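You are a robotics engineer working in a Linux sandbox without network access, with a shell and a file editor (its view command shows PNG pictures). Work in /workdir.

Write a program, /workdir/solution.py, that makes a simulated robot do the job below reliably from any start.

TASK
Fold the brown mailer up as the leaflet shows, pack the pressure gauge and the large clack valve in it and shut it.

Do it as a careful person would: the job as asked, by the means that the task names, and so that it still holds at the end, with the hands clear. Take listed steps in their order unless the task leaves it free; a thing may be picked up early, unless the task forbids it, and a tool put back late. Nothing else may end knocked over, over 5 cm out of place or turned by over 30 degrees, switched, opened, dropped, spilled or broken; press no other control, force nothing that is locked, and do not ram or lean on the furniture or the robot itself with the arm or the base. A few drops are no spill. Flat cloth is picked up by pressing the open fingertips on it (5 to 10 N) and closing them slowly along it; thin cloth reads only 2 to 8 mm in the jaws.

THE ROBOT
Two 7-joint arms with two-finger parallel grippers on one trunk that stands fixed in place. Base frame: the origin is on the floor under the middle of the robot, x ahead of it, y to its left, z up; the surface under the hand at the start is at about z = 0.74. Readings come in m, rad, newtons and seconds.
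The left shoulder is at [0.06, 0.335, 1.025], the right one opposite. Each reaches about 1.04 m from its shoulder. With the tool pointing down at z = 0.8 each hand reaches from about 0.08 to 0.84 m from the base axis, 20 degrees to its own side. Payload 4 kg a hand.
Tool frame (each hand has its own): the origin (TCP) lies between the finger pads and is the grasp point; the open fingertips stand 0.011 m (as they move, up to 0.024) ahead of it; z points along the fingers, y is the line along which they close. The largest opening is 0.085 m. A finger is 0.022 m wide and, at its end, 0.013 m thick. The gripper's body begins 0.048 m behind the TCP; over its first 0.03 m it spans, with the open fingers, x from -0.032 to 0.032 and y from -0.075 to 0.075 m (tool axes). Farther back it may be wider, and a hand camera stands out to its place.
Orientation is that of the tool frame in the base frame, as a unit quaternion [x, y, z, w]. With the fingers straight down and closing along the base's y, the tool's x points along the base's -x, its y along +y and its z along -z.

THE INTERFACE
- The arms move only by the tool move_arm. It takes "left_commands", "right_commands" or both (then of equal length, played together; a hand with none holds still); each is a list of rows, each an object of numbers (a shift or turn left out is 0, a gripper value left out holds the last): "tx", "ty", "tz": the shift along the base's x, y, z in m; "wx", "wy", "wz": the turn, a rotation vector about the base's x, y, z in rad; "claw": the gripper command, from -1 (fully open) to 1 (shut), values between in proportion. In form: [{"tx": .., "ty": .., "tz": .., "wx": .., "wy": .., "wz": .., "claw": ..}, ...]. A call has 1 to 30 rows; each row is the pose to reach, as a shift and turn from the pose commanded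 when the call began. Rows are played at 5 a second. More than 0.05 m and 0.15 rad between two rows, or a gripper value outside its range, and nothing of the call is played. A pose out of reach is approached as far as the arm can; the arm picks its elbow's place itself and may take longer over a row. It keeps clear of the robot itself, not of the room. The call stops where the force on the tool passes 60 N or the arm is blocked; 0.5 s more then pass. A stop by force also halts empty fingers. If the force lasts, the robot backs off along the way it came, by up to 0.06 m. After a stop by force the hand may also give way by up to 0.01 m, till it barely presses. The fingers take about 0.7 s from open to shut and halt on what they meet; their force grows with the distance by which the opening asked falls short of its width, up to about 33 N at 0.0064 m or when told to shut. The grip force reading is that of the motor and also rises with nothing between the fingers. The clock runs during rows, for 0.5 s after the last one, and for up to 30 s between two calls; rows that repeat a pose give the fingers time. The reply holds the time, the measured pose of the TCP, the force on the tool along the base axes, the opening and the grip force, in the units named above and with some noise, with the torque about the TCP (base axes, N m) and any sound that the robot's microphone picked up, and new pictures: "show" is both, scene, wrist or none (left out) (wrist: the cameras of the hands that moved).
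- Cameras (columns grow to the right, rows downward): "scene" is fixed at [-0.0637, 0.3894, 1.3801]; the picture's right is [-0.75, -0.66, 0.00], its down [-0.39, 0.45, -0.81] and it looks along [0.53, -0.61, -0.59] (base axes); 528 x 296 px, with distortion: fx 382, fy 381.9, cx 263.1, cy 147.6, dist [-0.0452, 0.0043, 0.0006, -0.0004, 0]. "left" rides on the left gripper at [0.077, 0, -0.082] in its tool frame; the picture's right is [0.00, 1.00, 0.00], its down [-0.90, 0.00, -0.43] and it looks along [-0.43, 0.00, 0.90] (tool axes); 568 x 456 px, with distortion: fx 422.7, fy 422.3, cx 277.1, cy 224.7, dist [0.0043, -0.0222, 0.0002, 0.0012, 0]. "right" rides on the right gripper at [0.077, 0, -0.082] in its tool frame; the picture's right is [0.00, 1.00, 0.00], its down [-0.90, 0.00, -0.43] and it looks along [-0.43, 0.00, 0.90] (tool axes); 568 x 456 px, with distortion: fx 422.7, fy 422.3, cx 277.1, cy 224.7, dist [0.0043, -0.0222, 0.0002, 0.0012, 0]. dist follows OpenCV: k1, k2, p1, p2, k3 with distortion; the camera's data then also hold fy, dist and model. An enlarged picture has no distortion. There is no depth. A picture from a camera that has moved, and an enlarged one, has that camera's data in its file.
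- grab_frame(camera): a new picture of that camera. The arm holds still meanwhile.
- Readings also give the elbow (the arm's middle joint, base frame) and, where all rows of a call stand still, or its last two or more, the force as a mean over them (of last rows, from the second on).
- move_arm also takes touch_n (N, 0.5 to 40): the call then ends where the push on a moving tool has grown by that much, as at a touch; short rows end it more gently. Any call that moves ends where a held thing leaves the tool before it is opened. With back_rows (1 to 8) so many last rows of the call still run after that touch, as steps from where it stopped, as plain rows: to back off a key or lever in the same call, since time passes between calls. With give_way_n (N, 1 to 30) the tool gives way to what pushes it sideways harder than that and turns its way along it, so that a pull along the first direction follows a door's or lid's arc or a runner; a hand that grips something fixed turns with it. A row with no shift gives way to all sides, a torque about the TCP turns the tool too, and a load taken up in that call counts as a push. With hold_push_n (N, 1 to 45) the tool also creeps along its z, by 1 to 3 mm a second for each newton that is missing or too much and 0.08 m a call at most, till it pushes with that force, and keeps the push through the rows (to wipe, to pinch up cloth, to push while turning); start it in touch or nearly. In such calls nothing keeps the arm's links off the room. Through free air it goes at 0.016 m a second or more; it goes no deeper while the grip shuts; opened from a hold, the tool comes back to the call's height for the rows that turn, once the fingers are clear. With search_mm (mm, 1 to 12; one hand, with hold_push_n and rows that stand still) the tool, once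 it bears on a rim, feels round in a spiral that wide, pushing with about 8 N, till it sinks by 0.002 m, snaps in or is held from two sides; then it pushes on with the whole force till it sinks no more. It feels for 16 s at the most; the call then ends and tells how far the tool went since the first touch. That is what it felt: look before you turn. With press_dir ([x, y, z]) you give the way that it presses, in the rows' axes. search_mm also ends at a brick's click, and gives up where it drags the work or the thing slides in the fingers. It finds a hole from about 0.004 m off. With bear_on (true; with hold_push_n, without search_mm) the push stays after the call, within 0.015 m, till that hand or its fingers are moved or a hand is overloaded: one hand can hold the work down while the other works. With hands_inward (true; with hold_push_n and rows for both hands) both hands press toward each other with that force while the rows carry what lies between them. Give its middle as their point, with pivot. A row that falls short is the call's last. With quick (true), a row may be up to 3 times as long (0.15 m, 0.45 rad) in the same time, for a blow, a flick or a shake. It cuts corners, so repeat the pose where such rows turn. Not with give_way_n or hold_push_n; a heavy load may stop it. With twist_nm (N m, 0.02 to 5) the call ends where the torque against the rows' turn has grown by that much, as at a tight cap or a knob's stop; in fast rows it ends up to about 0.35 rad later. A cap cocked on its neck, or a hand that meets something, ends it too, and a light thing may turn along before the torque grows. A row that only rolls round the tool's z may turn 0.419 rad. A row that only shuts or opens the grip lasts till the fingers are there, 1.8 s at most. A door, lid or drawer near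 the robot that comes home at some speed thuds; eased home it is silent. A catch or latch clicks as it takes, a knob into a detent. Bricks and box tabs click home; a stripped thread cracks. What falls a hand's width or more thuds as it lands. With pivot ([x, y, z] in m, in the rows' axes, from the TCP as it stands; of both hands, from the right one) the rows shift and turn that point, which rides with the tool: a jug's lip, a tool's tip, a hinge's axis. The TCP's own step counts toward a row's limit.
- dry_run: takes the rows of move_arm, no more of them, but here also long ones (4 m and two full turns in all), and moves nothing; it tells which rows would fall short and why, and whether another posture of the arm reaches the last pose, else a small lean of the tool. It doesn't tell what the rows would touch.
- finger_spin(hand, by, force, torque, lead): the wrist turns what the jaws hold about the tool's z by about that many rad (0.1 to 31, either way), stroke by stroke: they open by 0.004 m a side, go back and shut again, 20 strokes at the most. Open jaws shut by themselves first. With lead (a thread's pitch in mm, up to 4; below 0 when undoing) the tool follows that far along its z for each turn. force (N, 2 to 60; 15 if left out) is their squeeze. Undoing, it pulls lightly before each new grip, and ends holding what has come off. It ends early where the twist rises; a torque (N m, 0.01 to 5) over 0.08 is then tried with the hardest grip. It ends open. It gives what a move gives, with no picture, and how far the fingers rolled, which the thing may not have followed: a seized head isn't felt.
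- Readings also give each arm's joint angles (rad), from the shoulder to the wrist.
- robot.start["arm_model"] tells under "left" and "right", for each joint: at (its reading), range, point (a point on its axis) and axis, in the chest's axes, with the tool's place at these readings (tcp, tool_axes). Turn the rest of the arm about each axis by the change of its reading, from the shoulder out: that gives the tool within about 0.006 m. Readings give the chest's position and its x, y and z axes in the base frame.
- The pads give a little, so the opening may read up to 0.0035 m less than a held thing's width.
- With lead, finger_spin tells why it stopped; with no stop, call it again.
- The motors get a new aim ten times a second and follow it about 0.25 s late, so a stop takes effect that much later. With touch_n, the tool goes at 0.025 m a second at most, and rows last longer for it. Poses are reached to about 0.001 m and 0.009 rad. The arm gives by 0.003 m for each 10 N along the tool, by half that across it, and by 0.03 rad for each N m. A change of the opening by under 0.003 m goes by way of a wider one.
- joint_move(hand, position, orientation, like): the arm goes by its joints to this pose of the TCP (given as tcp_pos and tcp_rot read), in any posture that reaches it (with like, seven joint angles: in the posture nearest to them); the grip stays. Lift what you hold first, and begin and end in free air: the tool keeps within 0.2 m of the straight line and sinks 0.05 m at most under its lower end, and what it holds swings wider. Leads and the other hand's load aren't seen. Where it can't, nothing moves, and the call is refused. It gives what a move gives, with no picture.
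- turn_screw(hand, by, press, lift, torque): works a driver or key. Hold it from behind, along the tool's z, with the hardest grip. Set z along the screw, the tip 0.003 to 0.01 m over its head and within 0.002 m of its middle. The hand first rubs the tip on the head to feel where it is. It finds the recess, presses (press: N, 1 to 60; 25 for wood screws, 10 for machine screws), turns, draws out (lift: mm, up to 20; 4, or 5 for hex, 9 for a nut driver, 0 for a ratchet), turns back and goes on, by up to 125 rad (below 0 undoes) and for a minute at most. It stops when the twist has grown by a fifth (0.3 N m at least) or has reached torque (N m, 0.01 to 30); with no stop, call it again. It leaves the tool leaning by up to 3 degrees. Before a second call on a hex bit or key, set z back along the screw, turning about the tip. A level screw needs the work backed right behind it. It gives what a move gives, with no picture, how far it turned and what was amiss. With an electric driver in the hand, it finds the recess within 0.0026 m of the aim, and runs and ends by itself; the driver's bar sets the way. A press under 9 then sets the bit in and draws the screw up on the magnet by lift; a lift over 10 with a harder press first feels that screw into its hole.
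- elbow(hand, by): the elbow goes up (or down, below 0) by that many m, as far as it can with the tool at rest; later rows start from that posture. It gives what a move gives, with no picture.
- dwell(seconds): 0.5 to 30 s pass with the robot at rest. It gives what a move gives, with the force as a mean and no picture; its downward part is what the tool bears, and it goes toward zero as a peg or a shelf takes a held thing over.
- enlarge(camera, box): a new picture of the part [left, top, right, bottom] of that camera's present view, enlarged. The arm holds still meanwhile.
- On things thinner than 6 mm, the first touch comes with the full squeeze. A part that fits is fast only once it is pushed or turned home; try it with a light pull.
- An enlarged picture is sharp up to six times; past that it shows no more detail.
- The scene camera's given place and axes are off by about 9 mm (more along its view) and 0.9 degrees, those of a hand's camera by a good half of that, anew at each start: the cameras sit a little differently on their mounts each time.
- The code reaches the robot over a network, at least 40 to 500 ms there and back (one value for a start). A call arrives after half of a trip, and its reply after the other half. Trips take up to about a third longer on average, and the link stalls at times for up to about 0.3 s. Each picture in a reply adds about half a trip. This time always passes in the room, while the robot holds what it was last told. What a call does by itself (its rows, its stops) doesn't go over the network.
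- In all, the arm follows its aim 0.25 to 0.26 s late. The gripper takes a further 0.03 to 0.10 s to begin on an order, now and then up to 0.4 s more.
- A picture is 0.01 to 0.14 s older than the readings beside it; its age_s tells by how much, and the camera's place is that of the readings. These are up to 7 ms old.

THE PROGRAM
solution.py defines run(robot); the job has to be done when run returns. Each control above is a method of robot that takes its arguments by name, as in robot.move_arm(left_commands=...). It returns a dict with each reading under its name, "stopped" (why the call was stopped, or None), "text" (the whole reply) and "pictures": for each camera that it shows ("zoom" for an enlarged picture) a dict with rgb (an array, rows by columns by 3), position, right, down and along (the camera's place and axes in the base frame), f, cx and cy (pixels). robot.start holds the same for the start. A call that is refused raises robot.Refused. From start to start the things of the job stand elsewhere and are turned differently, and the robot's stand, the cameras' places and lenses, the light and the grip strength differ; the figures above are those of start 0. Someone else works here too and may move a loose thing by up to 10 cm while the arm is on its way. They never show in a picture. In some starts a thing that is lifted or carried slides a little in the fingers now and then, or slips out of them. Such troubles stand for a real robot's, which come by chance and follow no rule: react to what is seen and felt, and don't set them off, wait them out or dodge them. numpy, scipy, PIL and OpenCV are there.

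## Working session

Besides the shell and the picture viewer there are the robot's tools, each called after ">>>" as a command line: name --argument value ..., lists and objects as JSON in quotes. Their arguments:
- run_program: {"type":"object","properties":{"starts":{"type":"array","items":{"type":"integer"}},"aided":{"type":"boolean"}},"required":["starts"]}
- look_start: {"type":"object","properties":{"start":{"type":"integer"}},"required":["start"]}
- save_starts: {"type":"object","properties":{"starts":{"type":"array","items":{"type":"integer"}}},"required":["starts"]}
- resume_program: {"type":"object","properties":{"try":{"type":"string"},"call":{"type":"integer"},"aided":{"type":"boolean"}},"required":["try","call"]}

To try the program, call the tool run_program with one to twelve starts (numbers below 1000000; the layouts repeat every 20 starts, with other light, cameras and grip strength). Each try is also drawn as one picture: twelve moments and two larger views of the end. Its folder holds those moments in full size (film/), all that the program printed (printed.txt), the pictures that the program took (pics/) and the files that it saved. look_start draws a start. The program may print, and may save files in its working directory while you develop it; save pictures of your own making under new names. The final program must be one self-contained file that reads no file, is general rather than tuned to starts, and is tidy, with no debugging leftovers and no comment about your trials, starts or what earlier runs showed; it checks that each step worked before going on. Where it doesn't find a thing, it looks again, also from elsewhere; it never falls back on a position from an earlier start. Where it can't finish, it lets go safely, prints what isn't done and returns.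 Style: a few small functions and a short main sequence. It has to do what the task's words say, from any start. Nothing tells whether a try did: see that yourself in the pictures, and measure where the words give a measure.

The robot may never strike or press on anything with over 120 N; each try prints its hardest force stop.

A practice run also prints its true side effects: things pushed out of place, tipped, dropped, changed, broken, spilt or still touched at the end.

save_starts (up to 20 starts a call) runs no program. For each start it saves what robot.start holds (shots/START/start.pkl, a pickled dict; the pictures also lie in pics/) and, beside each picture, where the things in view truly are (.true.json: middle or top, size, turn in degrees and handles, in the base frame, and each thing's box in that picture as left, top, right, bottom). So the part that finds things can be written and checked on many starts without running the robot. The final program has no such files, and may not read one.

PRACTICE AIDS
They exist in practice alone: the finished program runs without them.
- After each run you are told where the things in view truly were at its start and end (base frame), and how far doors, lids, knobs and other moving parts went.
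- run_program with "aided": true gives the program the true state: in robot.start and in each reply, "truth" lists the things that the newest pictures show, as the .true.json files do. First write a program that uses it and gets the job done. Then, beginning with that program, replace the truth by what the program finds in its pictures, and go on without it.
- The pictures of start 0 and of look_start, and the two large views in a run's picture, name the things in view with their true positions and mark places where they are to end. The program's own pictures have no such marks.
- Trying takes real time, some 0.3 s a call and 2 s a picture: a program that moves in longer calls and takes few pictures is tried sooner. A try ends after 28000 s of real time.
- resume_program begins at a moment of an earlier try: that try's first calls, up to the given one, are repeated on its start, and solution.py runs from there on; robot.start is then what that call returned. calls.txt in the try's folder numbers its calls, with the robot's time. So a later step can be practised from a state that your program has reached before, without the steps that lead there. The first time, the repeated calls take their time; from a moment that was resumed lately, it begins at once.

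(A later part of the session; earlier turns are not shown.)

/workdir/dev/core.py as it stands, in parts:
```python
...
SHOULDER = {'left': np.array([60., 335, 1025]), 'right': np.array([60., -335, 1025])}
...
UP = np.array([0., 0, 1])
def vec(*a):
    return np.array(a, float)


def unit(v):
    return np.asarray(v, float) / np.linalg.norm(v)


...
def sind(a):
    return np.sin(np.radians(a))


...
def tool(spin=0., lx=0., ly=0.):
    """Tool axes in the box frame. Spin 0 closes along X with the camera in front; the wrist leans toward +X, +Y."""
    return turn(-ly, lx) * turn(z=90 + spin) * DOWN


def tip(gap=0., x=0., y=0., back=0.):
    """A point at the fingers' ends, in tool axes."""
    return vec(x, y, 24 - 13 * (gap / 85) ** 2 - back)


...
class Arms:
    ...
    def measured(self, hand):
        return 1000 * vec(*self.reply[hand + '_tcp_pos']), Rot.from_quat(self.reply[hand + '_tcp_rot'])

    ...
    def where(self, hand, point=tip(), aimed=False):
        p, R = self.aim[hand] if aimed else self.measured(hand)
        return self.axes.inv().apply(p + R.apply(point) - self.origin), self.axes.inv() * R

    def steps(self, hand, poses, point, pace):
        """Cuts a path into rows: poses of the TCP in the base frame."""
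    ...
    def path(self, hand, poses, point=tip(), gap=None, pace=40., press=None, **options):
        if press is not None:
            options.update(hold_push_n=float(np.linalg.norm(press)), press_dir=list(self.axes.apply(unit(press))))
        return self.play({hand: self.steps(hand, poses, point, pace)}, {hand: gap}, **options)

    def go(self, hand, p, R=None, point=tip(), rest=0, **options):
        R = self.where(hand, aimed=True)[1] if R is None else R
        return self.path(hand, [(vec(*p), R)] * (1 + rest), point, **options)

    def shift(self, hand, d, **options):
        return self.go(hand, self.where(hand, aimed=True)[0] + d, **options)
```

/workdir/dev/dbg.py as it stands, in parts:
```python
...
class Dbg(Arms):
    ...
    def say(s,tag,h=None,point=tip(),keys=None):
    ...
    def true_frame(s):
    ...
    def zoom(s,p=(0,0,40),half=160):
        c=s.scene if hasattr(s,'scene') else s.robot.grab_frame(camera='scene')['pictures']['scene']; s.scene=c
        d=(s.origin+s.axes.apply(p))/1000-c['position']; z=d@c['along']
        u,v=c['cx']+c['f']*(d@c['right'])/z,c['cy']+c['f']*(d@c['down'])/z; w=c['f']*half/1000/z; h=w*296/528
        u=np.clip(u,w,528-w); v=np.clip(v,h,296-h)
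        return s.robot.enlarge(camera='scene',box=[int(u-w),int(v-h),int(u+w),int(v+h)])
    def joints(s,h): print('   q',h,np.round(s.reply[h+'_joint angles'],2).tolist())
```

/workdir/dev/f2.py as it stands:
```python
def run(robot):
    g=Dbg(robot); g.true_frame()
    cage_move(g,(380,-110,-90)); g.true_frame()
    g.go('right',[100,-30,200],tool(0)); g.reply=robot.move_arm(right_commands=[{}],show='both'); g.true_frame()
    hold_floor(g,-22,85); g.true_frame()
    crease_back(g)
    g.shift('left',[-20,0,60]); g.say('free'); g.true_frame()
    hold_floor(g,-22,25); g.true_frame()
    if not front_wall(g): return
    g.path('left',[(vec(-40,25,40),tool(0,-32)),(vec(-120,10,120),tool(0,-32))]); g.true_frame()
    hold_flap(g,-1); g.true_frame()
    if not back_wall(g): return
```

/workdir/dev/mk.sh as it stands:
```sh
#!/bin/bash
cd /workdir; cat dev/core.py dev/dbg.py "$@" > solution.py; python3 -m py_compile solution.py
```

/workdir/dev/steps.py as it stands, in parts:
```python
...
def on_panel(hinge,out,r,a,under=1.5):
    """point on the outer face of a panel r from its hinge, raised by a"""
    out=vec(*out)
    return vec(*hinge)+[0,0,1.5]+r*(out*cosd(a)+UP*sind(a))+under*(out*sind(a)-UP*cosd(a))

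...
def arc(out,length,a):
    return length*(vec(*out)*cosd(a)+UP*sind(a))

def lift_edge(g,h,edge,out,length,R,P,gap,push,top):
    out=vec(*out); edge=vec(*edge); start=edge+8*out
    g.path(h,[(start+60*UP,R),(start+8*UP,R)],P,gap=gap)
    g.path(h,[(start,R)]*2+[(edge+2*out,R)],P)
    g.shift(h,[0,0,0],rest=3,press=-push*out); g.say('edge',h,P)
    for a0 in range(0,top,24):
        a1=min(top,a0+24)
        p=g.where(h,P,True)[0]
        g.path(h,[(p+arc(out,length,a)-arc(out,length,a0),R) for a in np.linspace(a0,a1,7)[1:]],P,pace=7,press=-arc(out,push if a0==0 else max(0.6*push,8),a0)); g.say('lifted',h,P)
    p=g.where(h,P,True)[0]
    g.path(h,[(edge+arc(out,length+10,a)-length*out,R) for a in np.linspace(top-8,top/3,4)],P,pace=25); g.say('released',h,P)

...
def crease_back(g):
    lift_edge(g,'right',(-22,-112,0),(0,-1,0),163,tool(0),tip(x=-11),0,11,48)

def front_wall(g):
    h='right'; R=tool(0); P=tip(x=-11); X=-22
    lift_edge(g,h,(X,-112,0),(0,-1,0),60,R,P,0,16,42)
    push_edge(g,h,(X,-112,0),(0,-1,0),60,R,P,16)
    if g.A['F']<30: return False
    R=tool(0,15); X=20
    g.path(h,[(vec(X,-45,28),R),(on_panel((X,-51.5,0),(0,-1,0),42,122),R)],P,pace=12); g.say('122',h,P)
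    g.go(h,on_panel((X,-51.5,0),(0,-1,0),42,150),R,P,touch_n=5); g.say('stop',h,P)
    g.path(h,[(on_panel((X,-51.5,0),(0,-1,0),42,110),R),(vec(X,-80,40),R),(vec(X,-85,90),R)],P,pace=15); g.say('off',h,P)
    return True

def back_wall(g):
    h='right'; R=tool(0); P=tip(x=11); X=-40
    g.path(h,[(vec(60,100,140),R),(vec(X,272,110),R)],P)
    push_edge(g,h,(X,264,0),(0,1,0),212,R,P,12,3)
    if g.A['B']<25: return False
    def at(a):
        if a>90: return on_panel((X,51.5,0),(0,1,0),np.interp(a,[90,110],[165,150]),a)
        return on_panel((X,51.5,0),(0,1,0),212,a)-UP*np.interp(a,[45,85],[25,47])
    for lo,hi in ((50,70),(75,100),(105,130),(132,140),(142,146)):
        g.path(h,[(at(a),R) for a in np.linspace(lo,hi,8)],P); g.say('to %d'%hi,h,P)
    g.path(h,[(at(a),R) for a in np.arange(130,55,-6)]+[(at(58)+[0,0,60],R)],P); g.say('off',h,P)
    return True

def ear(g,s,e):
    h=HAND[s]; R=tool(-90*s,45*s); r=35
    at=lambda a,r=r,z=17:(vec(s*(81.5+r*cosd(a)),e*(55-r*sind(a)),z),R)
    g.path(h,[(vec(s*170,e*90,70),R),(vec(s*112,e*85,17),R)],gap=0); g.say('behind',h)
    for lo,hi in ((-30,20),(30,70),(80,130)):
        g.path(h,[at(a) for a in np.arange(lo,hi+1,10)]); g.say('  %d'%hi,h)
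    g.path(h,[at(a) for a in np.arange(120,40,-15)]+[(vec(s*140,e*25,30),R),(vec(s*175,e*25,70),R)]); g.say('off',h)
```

```bash
cd /workdir; python3 - <<'E'
s=open('/workdir/dev/steps.py').read()
s=s.replace("press=-arc(out,push if a0==0 else max(0.6*push,8),a0))","press=-arc(out,push,a0+4))").replace("for a0 in range(0,top,24):\n        a1=min(top,a0+24)","for a0 in range(0,top,18):\n        a1=min(top,a0+18)")
s=s.replace("0,11,48)","0,12,54)").replace("60,R,P,0,16,42)","60,R,P,0,16,36)").replace("60,R,P,16)","60,R,P,13)")
i=s.index('def back_wall'); j=s.index('def ear(')
new='''def back_wall(g):
    h='right'; R=tool(-180); P=tip(x=-11); X=-40; hinge=vec(X,51.5,1.5); out=(0,1,0)
    rest=g.A['B']
    g.path(h,[(vec(60,100,160),tool(-90)),(vec(X,272,130),R)],P)
    low=max(2,212*sind(rest)-34)
    g.path(h,[(vec(X,272,low),R),(hinge+arc(out,212,rest)*[1,1,0]+[0,3,low-1.5],R)],P); g.say('behind',h,P)
    def at(a):
        if a>90: return on_panel((X+(a-90)*0.4,51.5,0),out,np.interp(a,[90,97,105,115,122,130],[205,150,125,100,75,50]),a)
        return hinge+arc(out,211,a)-UP*np.interp(a,[rest,rest+10,88],[34,28,8])
    for lo,hi in ((rest,rest+15),(rest+17,50),(52,70),(72,90),(92,105),(107,128)):
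        g.path(h,[(at(a),R) for a in np.linspace(lo,hi,8)],P); g.say('to %d'%hi,h,P)
    g.go(h,at(148),R,P,touch_n=5); g.say('stop',h,P)
    g.path(h,[(at(a),R) for a in (128,122,115,105,97,90)]+[(vec(X,170,205),R),(vec(X,170,260),R)],P); g.say('off',h,P)
    return True

def leave(g,h,d):
    p,R=g.where(h,aimed=True)
    g.path(h,[(p+8*UP,R)]*3+[(p+8*UP+d,R)])
'''
open('/workdir/dev/steps.py','w').write(s[:i]+new+'\n'+s[j:])
s=open('/workdir/dev/f2.py').read()
s=s.replace("g.shift('left',[-20,0,60])","leave(g,'left',[-20,0,60])").replace("g.path('left',[(vec(-40,25,40),tool(0,-32)),(vec(-120,10,120),tool(0,-32))])","leave(g,'left',[-70,0,110])")
open('/workdir/dev/f2.py','w').write(s)
E
dev/mk.sh dev/steps.py dev/f2.py
```

```text
(no output)
```

>>> run_program --starts '[10]' --aided true

```text
start 10: the program ran to its end; ended at 95 s after 45 calls; force stops 0; side effects: mailer left side is still touched; mailer left roll is still touched; picture: runs/027_start10/film.png
truly, at the start (base frame, m): brown mailer middle [0.492, -0.15, 0.741], turned -96.0 degrees; pressure gauge middle [0.338, 0.173, 0.748], turned 37.0 degrees; brown mailer inside top [0.496, -0.151, 0.743], turned -96.0 degrees; large clack valve middle [0.559, 0.204, 0.749], turned -147.0 degrees; brown mailer back wall middle [0.574, -0.158, 0.741], turned to -0.0 degrees (shut 90.0, open 0.0); whistle bowl middle [0.577, 0.395, 0.799], turned -90.0 degrees; brown mailer right outer wall middle [0.481, -0.264, 0.741], turned to -0.0 degrees (shut 90.0, open 0.0); brown mailer right back ear middle [0.562, -0.26, 0.741], turned to 0.0 degrees (shut 90.0, open 0.0); whistle disc middle [0.509, 0.393, 0.758], turned -90.0 degrees; brown mailer front wall middle [0.411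, -0.142, 0.741], turned to 0.0 degrees (shut 90.0, open 0.0); brown mailer right wall top middle [0.478, -0.298, 0.741], turned to -0.0 degrees (shut 90.0, open 0.0); brown mailer right front ear middle [0.402, -0.244, 0.741], turned to -0.0 degrees (shut 90.0, open 0.0); brown mailer right inner wall middle [0.474, -0.33, 0.741], turned to -0.0 degrees (shut 90.0, open 0.0); brown mailer left inner wall middle [0.51, 0.03, 0.741], turned to -0.0 degrees (shut 90.0, open 0.0); brown mailer lid middle [0.654, -0.166, 0.741], turned to -0.0 degrees (shut 90.0, open 0.0); brown mailer right lid wing middle [0.645, -0.26, 0.741], turned to 0.0 degrees (shut 90.0, open 0.0)
truly, at the end (base frame, m): brown mailer middle [0.394, -0.109, 0.742], turned -87.0 degrees; pressure gauge middle [0.338, 0.173, 0.748], turned 37.0 degrees; brown mailer inside top [0.398, -0.109, 0.743], turned -87.0 degrees; large clack valve middle [0.559, 0.204, 0.749], turned -147.0 degrees; brown mailer left wall top middle [0.386, 0.038, 0.741], turned to 1.4 degrees (shut 90.0, open 0.0); brown mailer left outer wall middle [0.388, 0.005, 0.741], turned to -0.2 degrees (shut 90.0, open 0.0); brown mailer left inner wall middle [0.384, 0.071, 0.743], turned to 0.9 degrees (shut 90.0, open 0.0); brown mailer left front ear middle [0.326, -0.01, 0.768], turned to -1.1 degrees (shut 90.0, open 0.0); brown mailer left back ear middle [0.452, -0.003, 0.768], turned to -1.3 degrees (shut 90.0, open 0.0); brown mailer tuck flap middle [0.518, -0.102, 0.915], turned to 1.1 degrees (shut 90.0, open 0.0); brown mailer left lid wing middle [0.483, -0.01, 0.844], turned to 0.5 degrees (shut 90.0, open 0.0); brown mailer front wall middle [0.332, -0.113, 0.77], turned to 68.5 degrees (shut 90.0, open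 0.0); brown mailer back wall middle [0.458, -0.106, 0.77], turned to 66.4 degrees (shut 90.0, open 0.0); brown mailer lid middle [0.489, -0.104, 0.844], turned to 1.2 degrees (shut 90.0, open 0.0); brown mailer right lid wing middle [0.494, -0.198, 0.844], turned to 0.1 degrees (shut 90.0, open 0.0); brown mailer right front ear middle [0.338, -0.215, 0.768], turned to -1.2 degrees (shut 90.0, open 0.0)
truly, parts that move: brown mailer back wall turns from 90 (shut) to 0 (open) degrees: -0 at the start, -0 to 135.3 on the way, 66.4 at the end; brown mailer right outer wall turns from 90 (shut) to 0 (open) degrees: -0 at the start, -0 to 2.9 on the way, 0 at the end; brown mailer right back ear turns from 90 (shut) to 0 (open) degrees: 0 at the start, -1.6 to 0.1 on the way, -1.6 at the end; brown mailer front wall turns from 90 (shut) to 0 (open) degrees: 0 at the start, -0.3 to 134.2 on the way, 68.5 at the end; brown mailer right wall top turns from 90 (shut) to 0 (open) degrees: -0 at the start, -0 to -0 on the way, -0 at the end; brown mailer right front ear turns from 90 (shut) to 0 (open) degrees: -0 at the start, -1.2 to -0 on the way, -1.2 at the end; brown mailer right inner wall turns from 90 (shut) to 0 (open) degrees: -0 at the start, -0 to -0 on the way, 0 at the end; brown mailer left inner wall turns from 90 (shut) to 0 (open) degrees: -0 at the start, -0 to 0.9 on the way, 0.9 at the end
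ame 400.7 -121.7 -86.4 n7
#1 edge t21 c10 r -21,-112,-0.0 f 0.5,-11.3,2.6 |  box 0,0,1/-1/0
#2 lifted t24 c11 r -21,-104,49.5 f -0.2,-11.2,2.0 | B=14 F=9 lo=2 box -1,1,13/0/14
#3 lifted t27 c12 r -21,-80,96.6 f 0.6,-8.9,5.1 | B=32 F=12 lo=4 box -0,8,28/0/32
#4 lifted t30 c13 r -21,-43,133.6 f 2.6,-7.6,6.5 | B=50 F=12 lo=5 ro=3 box -1,18,40/0/50
#5 released t33 c14 r -23,-110,51.3 f 0.3,-0.0,0.1 | B=14 lo=3 ro=3 box -1,1,13/-1/14
#6 free t34 c15 l -44,78,45.5 f 0.3,0.2,0.5 r -23,-121,51.2 f -0.5,0.1,0.4 | B=14 ro=3 box -17,-6,14/-2/15
   frame 394.0 -105.2 -87.9 n4
   stopped: stopped in row 1 (left hand): the force on the tool changed by as much as w
#7 hold t39 c18 l -29,19,0.2 f -2.5,1.2,40.7 | B=16 box 6,1,-0/1/0
   frame 394.6 -111.1 -87.0 n6
#8 edge t43 c21 r -23,-112,-2.4 f -0.4,-16.0,3.9 | B=16 box -0,0,-0/0/0
#9 lifted t45 c22 r -23,-110,14.6 f -1.6,-15.4,0.1 | B=16 F=16 box -0,0,-0/0/0
#10 lifted t47 c23 r -23,-101,33.7 f 0.4,-13.0,5.0 | B=16 F=36 box -0,0,-0/0/0
#11 released t48 c24 r -23,-113,14.3 f 0.1,0.5,0.5 | B=16 F=13 box -0,0,-0/0/0
#12 edge t51 c26 r -22,-110,1.6 f 0.3,-3.8,0.7 | B=16 F=13 box -0,0,-0/0/0
#13 45 t53 c27 r -22,-100,29.9 f 1.4,-4.3,-1.0 | B=16 F=38 box -0,0,-0/0/0
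#14 122 t56 c28 r 20,-31,38.5 f 1.3,-3.6,0.2 | B=16 F=120 box 1,0,-0/0/0
   stopped: stopped in row 1 (right hand): the force on the tool changed by as much as 
#15 stop t57 c29 r 20,-23,32.9 f -0.0,-2.1,2.3 | B=16 F=134 box 1,0,-0/0/0
#16 off t60 c30 r 20,-83,89.5 f -0.4,-0.6,0.4 | B=16 F=69 box 1,0,-0/0/0
   frame 393.9 -105.0 -86.7 n7
   stopped: stopped in row 1 (left hand): the force on the tool changed by as much as w
   frame 395.4 -108.9 -86.3 n7
#17 behind t75 c36 r -38,263,29.4 f 1.9,7.5,2.5 | B=19 F=68 box 0,-0,1/0/0
#18 to 31 t78 c37 r -40,233,86.0 f 1.2,2.1,2.4 | B=31 F=68 L=5 box 0,-1,1/-1/1
#19 to 50 t80 c38 r -40,187,141.2 f -0.0,1.5,0.9 | B=44 F=68 L=9 T=3 box 0,-1,1/-1/0
#20 to 70 t84 c39 r -41,124,185.0 f 0.0,0.6,-0.2 | B=62 F=68 L=10 T=3 box 0,-1,1/-1/0
#21 to 90 t86 c40 r -39,52,203.2 f -0.4,0.5,-0.3 | B=83 F=68 L=9 T=3 box 0,-1,1/-1/0
#22 to 105 t88 c41 r -34,21,121.6 f -0.1,1.0,0.9 | B=101 F=68 L=6 box 0,-1,1/-1/0
#23 to 128 t90 c42 r -24,19,45.5 f 1.1,0.6,2.3 | B=127 F=68 box 0,-1,1/-1/0
   stopped: stopped in row 1 (right hand): the force on the tool changed by as much as 
#24 stop t92 c43 r -20,16,37.5 f 1.3,2.2,1.5 | B=135 F=68 lbe=-2 rbe=-2 box 0,-1,1/-1/0
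#25 off t95 c44 r -41,169,259.2 f 0.3,0.3,0.0 | B=66 F=68 rbe=-2 box 0,-1,1/-1/0
```

```bash
cd /workdir
python3 - <<'E'
s=open('/workdir/dev/core.py').read()
s+='''
    def settle(self, hand):
        """Takes the measured pose for the aim; a push leaves the two apart."""
        self.aim[hand] = self.measured(hand)
'''
open('/workdir/dev/core.py','w').write(s)
s=open('/workdir/dev/steps.py').read()
i=s.index('def leave'); j=s.index('def ear(')
s=s[:i]+'''def leave(g,h,d,comp=0.35):
    away=g.axes.inv().apply(SHOULDER[h]-g.measured(h)[0])*[1,1,0]
    g.shift(h,45*unit(UP-comp*unit(away)),pace=15,rest=1); g.settle(h)
    g.shift(h,d)

'''+s[j:]
s=s.replace("for a in np.linspace(top-8,top/3,4)],P,pace=25);","for a in (top-8,top*0.6,top/3,top/3)],P,pace=25); g.settle(h);")
open('/workdir/dev/steps.py','w').write(s)
E
cat > dev/f4.py <<'E'
def run(robot):
    g=Dbg(robot); g.true_frame()
    g.path('right',[(vec(150,170,260),tool(-120,20)),(vec(220,0,150),tool(-90,45))]); g.joints('right')
    ear(g,1,-1); ear(g,1,1); g.zoom()
E
dev/mk.sh dev/steps.py dev/f4.py
```

```text
(no output)
```

>>> resume_program --try "027_start10" --call 45 --aided true

```text
start 10: the program ran to its end; ended at 117 s after 13 calls; force stops 0; side effects: mailer left side is still touched; mailer left roll is still touched; picture: runs/028_start10/film.png
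truly, at the start (base frame, m): brown mailer middle [0.492, -0.15, 0.741], turned -96.0 degrees; pressure gauge middle [0.338, 0.173, 0.748], turned 37.0 degrees; brown mailer inside top [0.496, -0.151, 0.743], turned -96.0 degrees; large clack valve middle [0.559, 0.204, 0.749], turned -147.0 degrees; brown mailer back wall middle [0.574, -0.158, 0.741], turned to -0.0 degrees (shut 90.0, open 0.0); whistle bowl middle [0.577, 0.395, 0.799], turned -90.0 degrees; brown mailer right outer wall middle [0.481, -0.264, 0.741], turned to -0.0 degrees (shut 90.0, open 0.0); brown mailer right back ear middle [0.562, -0.26, 0.741], turned to 0.0 degrees (shut 90.0, open 0.0); whistle disc middle [0.509, 0.393, 0.758], turned -90.0 degrees; brown mailer front wall middle [0.411, -0.142, 0.741], turned to 0.0 degrees (shut 90.0, open 0.0); brown mailer right wall top middle [0.478, -0.298, 0.741], turned to -0.0 degrees (shut 90.0, open 0.0); brown mailer right front ear middle [0.402, -0.244, 0.741], turned to -0.0 degrees (shut 90.0, open 0.0); brown mailer right inner wall middle [0.474, -0.33, 0.741], turned to -0.0 degrees (shut 90.0, open 0.0); brown mailer left inner wall middle [0.51, 0.03, 0.741], turned to -0.0 degrees (shut 90.0, open 0.0); brown mailer lid middle [0.654, -0.166, 0.741], turned to -0.0 degrees (shut 90.0, open 0.0); brown mailer right lid wing middle [0.645, -0.26, 0.741], turned to 0.0 degrees (shut 90.0, open 0.0)
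truly, at the end (base frame, m): brown mailer middle [0.395, -0.11, 0.742], turned -87.0 degrees; pressure gauge middle [0.338, 0.173, 0.748], turned 37.0 degrees; brown mailer inside top [0.399, -0.11, 0.743], turned -87.0 degrees; large clack valve middle [0.559, 0.204, 0.749], turned -147.0 degrees; brown mailer left wall top middle [0.388, 0.037, 0.741], turned to 0.5 degrees (shut 90.0, open 0.0); brown mailer left outer wall middle [0.39, 0.003, 0.741], turned to -0.1 degrees (shut 90.0, open 0.0); brown mailer left inner wall middle [0.387, 0.07, 0.742], turned to 1.0 degrees (shut 90.0, open 0.0); brown mailer left front ear middle [0.326, -0.011, 0.767], turned to -1.1 degrees (shut 90.0, open 0.0); brown mailer left back ear middle [0.455, -0.005, 0.767], turned to -1.2 degrees (shut 90.0, open 0.0); brown mailer right inner wall middle [0.403, -0.291, 0.742], turned to -0.0 degrees (shut 90.0, open 0.0); brown mailer right wall top middle [0.401, -0.258, 0.742], turned to 0.0 degrees (shut 90.0, open 0.0); brown mailer right outer wall middle [0.4, -0.224, 0.742], turned to 0.0 degrees (shut 90.0, open 0.0); brown mailer right back ear middle [0.444, -0.195, 0.777], turned to 72.3 degrees (shut 90.0, open 0.0); brown mailer right lid wing middle [0.499, -0.2, 0.841], turned to 0.1 degrees (shut 90.0, open 0.0); brown mailer right front ear middle [0.354, -0.199, 0.777], turned to 73.6 degrees (shut 90.0, open 0.0); brown mailer left lid wing middle [0.491, -0.012, 0.841], turned to 0.5 degrees (shut 90.0, open 0.0)
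truly, parts that move: brown mailer back wall turns from 90 (shut) to 0 (open) degrees: -0 at the start, -0 to 136.1 on the way, 65.2 at the end; brown mailer right outer wall turns from 90 (shut) to 0 (open) degrees: -0 at the start, -0 to 2.9 on the way, 0 at the end; brown mailer right back ear turns from 90 (shut) to 0 (open) degrees: 0 at the start, -2.2 to 142 on the way, 72.3 at the end; brown mailer front wall turns from 90 (shut) to 0 (open) degrees: 0 at the start, -0.5 to 134.5 on the way, 64.1 at the end; brown mailer right wall top turns from 90 (shut) to 0 (open) degrees: -0 at the start, -0.1 to -0 on the way, 0 at the end; brown mailer right front ear turns from 90 (shut) to 0 (open) degrees: -0 at the start, -1.2 to 144.6 on the way, 73.6 at the end; brown mailer right inner wall turns from 90 (shut) to 0 (open) degrees: -0 at the start, -0.1 to -0 on the way, -0 at the end; brown mailer left inner wall turns from 90 (shut) to 0 (open) degrees: -0 at the start, -0 to 1 on the way, 1 at the end
   frame 393.7 -110.2 -87.9 n5
   q right [-1.11, 0.74, -0.78, 1.89, -0.25, 1.05, 2.16]
#0 behind t98 c2 r 112,-85,17.5 f 0.1,0.7,0.5 | B=66 F=68 box -0,0,1/-0/0
#1   20 t100 c3 r 114,-42,17.4 f 0.5,-1.5,1.4 | B=66 F=84 rfe=38 box -0,1,1/1/0
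#2   70 t102 c4 r 94,-21,17.2 f 1.6,-0.6,0.6 | B=66 F=82 rfe=84 box -0,1,1/1/0
#3   130 t104 c5 r 59,-28,17.3 f 1.1,0.9,-0.2 | B=66 F=65 rfe=145 box -0,1,1/1/0
#4 off t106 c6 r 177,-24,69.9 f 0.1,0.7,0.5 | B=66 F=64 rfe=74 box -0,1,1/1/0
#5 behind t108 c7 r 111,87,16.7 f 0.2,-0.7,-0.4 | B=66 F=64 rfe=74 box -0,1,1/1/0
#6   20 t110 c8 r 115,44,16.5 f 1.2,1.5,-0.6 | B=66 F=64 rbe=40 rfe=74 box -0,1,1/1/0
#7   70 t112 c9 r 93,23,16.7 f 0.7,1.2,-0.6 | B=83 F=64 rbe=84 rfe=74 box -0,1,1/-0/0
#8   130 t114 c10 r 59,29,17.4 f 0.0,0.0,0.2 | B=65 F=64 rbe=142 rfe=74 box -0,1,1/-0/0
#9 off t116 c11 r 176,26,69.8 f 0.2,-0.2,-0.3 | B=65 F=64 rbe=72 rfe=74 box -0,1,1/-0/0
```

```bash
cd /workdir && ls dev runs && cat dev/core.py
```

```text
dev:
base.py
base_old.py
chk.py
core.py
dbg.py
e1.py
e2.py
e3.py
e4.py
e5.py
f1.py
f2.py
f3.py
f4.py
geo.py
hand_rect.py
mk.sh
sheet.py
steps.py
t1.py
t2.py
util.py
view.py

runs:
002_start0
003_start0
004_start10
005_start10
006_start10
007_start10
008_start10
009_start10
010_start1
011_start10
012_start10
013_start10
014_start10
015_start10
016_start10
017_start10
018_start10
019_start10
020_start10
021_start10
022_start10
023_start10
024_start10
025_start10
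026_start10
027_start10
028_start10
import numpy as np
from scipy.spatial.transform import Rotation as Rot

HANDS = ('left', 'right')
SIDE = {'left': -1, 'right': 1}
HAND = {-1: 'left', 1: 'right'}
SHOULDER = {'left': np.array([60., 335, 1025]), 'right': np.array([60., -335, 1025])}
DOWN = Rot.from_quat([0, 1, 0, 0])
UP = np.array([0., 0, 1])


def vec(*a):
    return np.array(a, float)


def unit(v):
    return np.asarray(v, float) / np.linalg.norm(v)


def turn(x=0., y=0., z=0.):
    return Rot.from_rotvec([x, y, z], degrees=True)


def sind(a):
    return np.sin(np.radians(a))


def cosd(a):
    return np.cos(np.radians(a))


def tool(spin=0., lx=0., ly=0.):
    """Tool axes in the box frame. Spin 0 closes along X with the camera in front; the wrist leans toward +X, +Y."""
    return turn(-ly, lx) * turn(z=90 + spin) * DOWN


def tip(gap=0., x=0., y=0., back=0.):
    """A point at the fingers' ends, in tool axes."""
    return vec(x, y, 24 - 13 * (gap / 85) ** 2 - back)


def lean_and_spin(hand, R):
    """Splits an orientation into a lean and a spin that lies within the wrist's range."""
    z = -R.apply(UP)
    axis = np.cross(UP, z)
    lean = axis / max(np.linalg.norm(axis), 1e-9) * np.degrees(np.arccos(np.clip(z[2], -1, 1)))
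    spin = (turn(*lean).inv() * R * DOWN.inv()).as_rotvec(degrees=True)[2]
    low = -40 if hand == 'left' else -320
    return vec(lean[0], lean[1], (spin - low) % 360 + low)


class Arms:
    """Moves points of the tools along paths given in a frame on the table (mm, degrees)."""

    def __init__(self, robot):
        self.robot, self.reply = robot, robot.start
        self.origin, self.axes = vec(0, 0, 740), turn(z=-90)
        self.aim = {h: self.measured(h) for h in HANDS}

    def set_frame(self, x, y, yaw):
        self.origin, self.axes = vec(x, y, self.origin[2]), turn(z=yaw)

    def measured(self, hand):
        return 1000 * vec(*self.reply[hand + '_tcp_pos']), Rot.from_quat(self.reply[hand + '_tcp_rot'])

    def gap(self, hand):
        return 1000 * self.reply[hand + '_finger_gap']

    def force(self, hand):
        return self.axes.inv().apply(self.reply[hand + '_ft_force'])

    def where(self, hand, point=tip(), aimed=False):
        p, R = self.aim[hand] if aimed else self.measured(hand)
        return self.axes.inv().apply(p + R.apply(point) - self.origin), self.axes.inv() * R

    def steps(self, hand, poses, point, pace):
        """Cuts a path into rows: poses of the TCP in the base frame."""
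        p0, R0 = self.aim[hand]
        a, q0, rows = p0 + R0.apply(point), lean_and_spin(hand, R0), []
        for p, R in poses:
            b, q1 = self.origin + self.axes.apply(p), lean_and_spin(hand, self.axes * R)
            n = int(max(np.linalg.norm(b - a) / pace, np.linalg.norm(q1 - q0) / 8, 0.5)) + 1
            for k in np.arange(1, n + 1) / n:
                q = q0 + (q1 - q0) * k
                Rk = turn(q[0], q[1]) * turn(z=q[2]) * DOWN
                rows.append((a + (b - a) * k - Rk.apply(point), Rk))
            a, q0 = b, q1
        return rows

    def play(self, rows, gaps, **options):
        """Plays rows for one or both hands; False if they were stopped or fell short."""
        count = max(map(len, rows.values()))
        rows = {h: r + r[-1:] * (count - len(r)) for h, r in rows.items()}
        for first in range(0, count, 30):
            commands = {}
            for h in rows:
                p0, R0 = self.aim[h]
                claw = {} if gaps.get(h) is None else {'claw': float(np.clip(1 - gaps[h] / 42.5, -1, 1))}
                commands[h + '_commands'] = [
                    dict(zip(('tx', 'ty', 'tz', 'wx', 'wy', 'wz'),
                             map(float, [*(p - p0) / 1000, *(R * R0.inv()).as_rotvec()])), **claw)
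                    for p, R in rows[h][first:first + 30]]
            self.reply = self.robot.move_arm(**commands, **options)
            self.trace(commands, options)
            ok = not self.reply['stopped']
            for h in rows:
                self.aim[h] = rows[h][first:first + 30][-1]
                ok = ok and ('hold_push_n' in options or 'out of reach' not in self.reply['text'])
            if not ok or 'hold_push_n' in options:
                self.aim.update({h: self.measured(h) for h in rows})
            if not ok:
                return False
        return True

    def trace(self, commands, options):
        pass

    def path(self, hand, poses, point=tip(), gap=None, pace=40., press=None, **options):
        if press is not None:
            options.update(hold_push_n=float(np.linalg.norm(press)), press_dir=list(self.axes.apply(unit(press))))
        return self.play({hand: self.steps(hand, poses, point, pace)}, {hand: gap}, **options)

    def go(self, hand, p, R=None, point=tip(), rest=0, **options):
        R = self.where(hand, aimed=True)[1] if R is None else R
        return self.path(hand, [(vec(*p), R)] * (1 + rest), point, **options)

    def shift(self, hand, d, **options):
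        return self.go(hand, self.where(hand, aimed=True)[0] + d, **options)

    def settle(self, hand):
        """Takes the measured pose for the aim; a push leaves the two apart."""
        self.aim[hand] = self.measured(hand)
```

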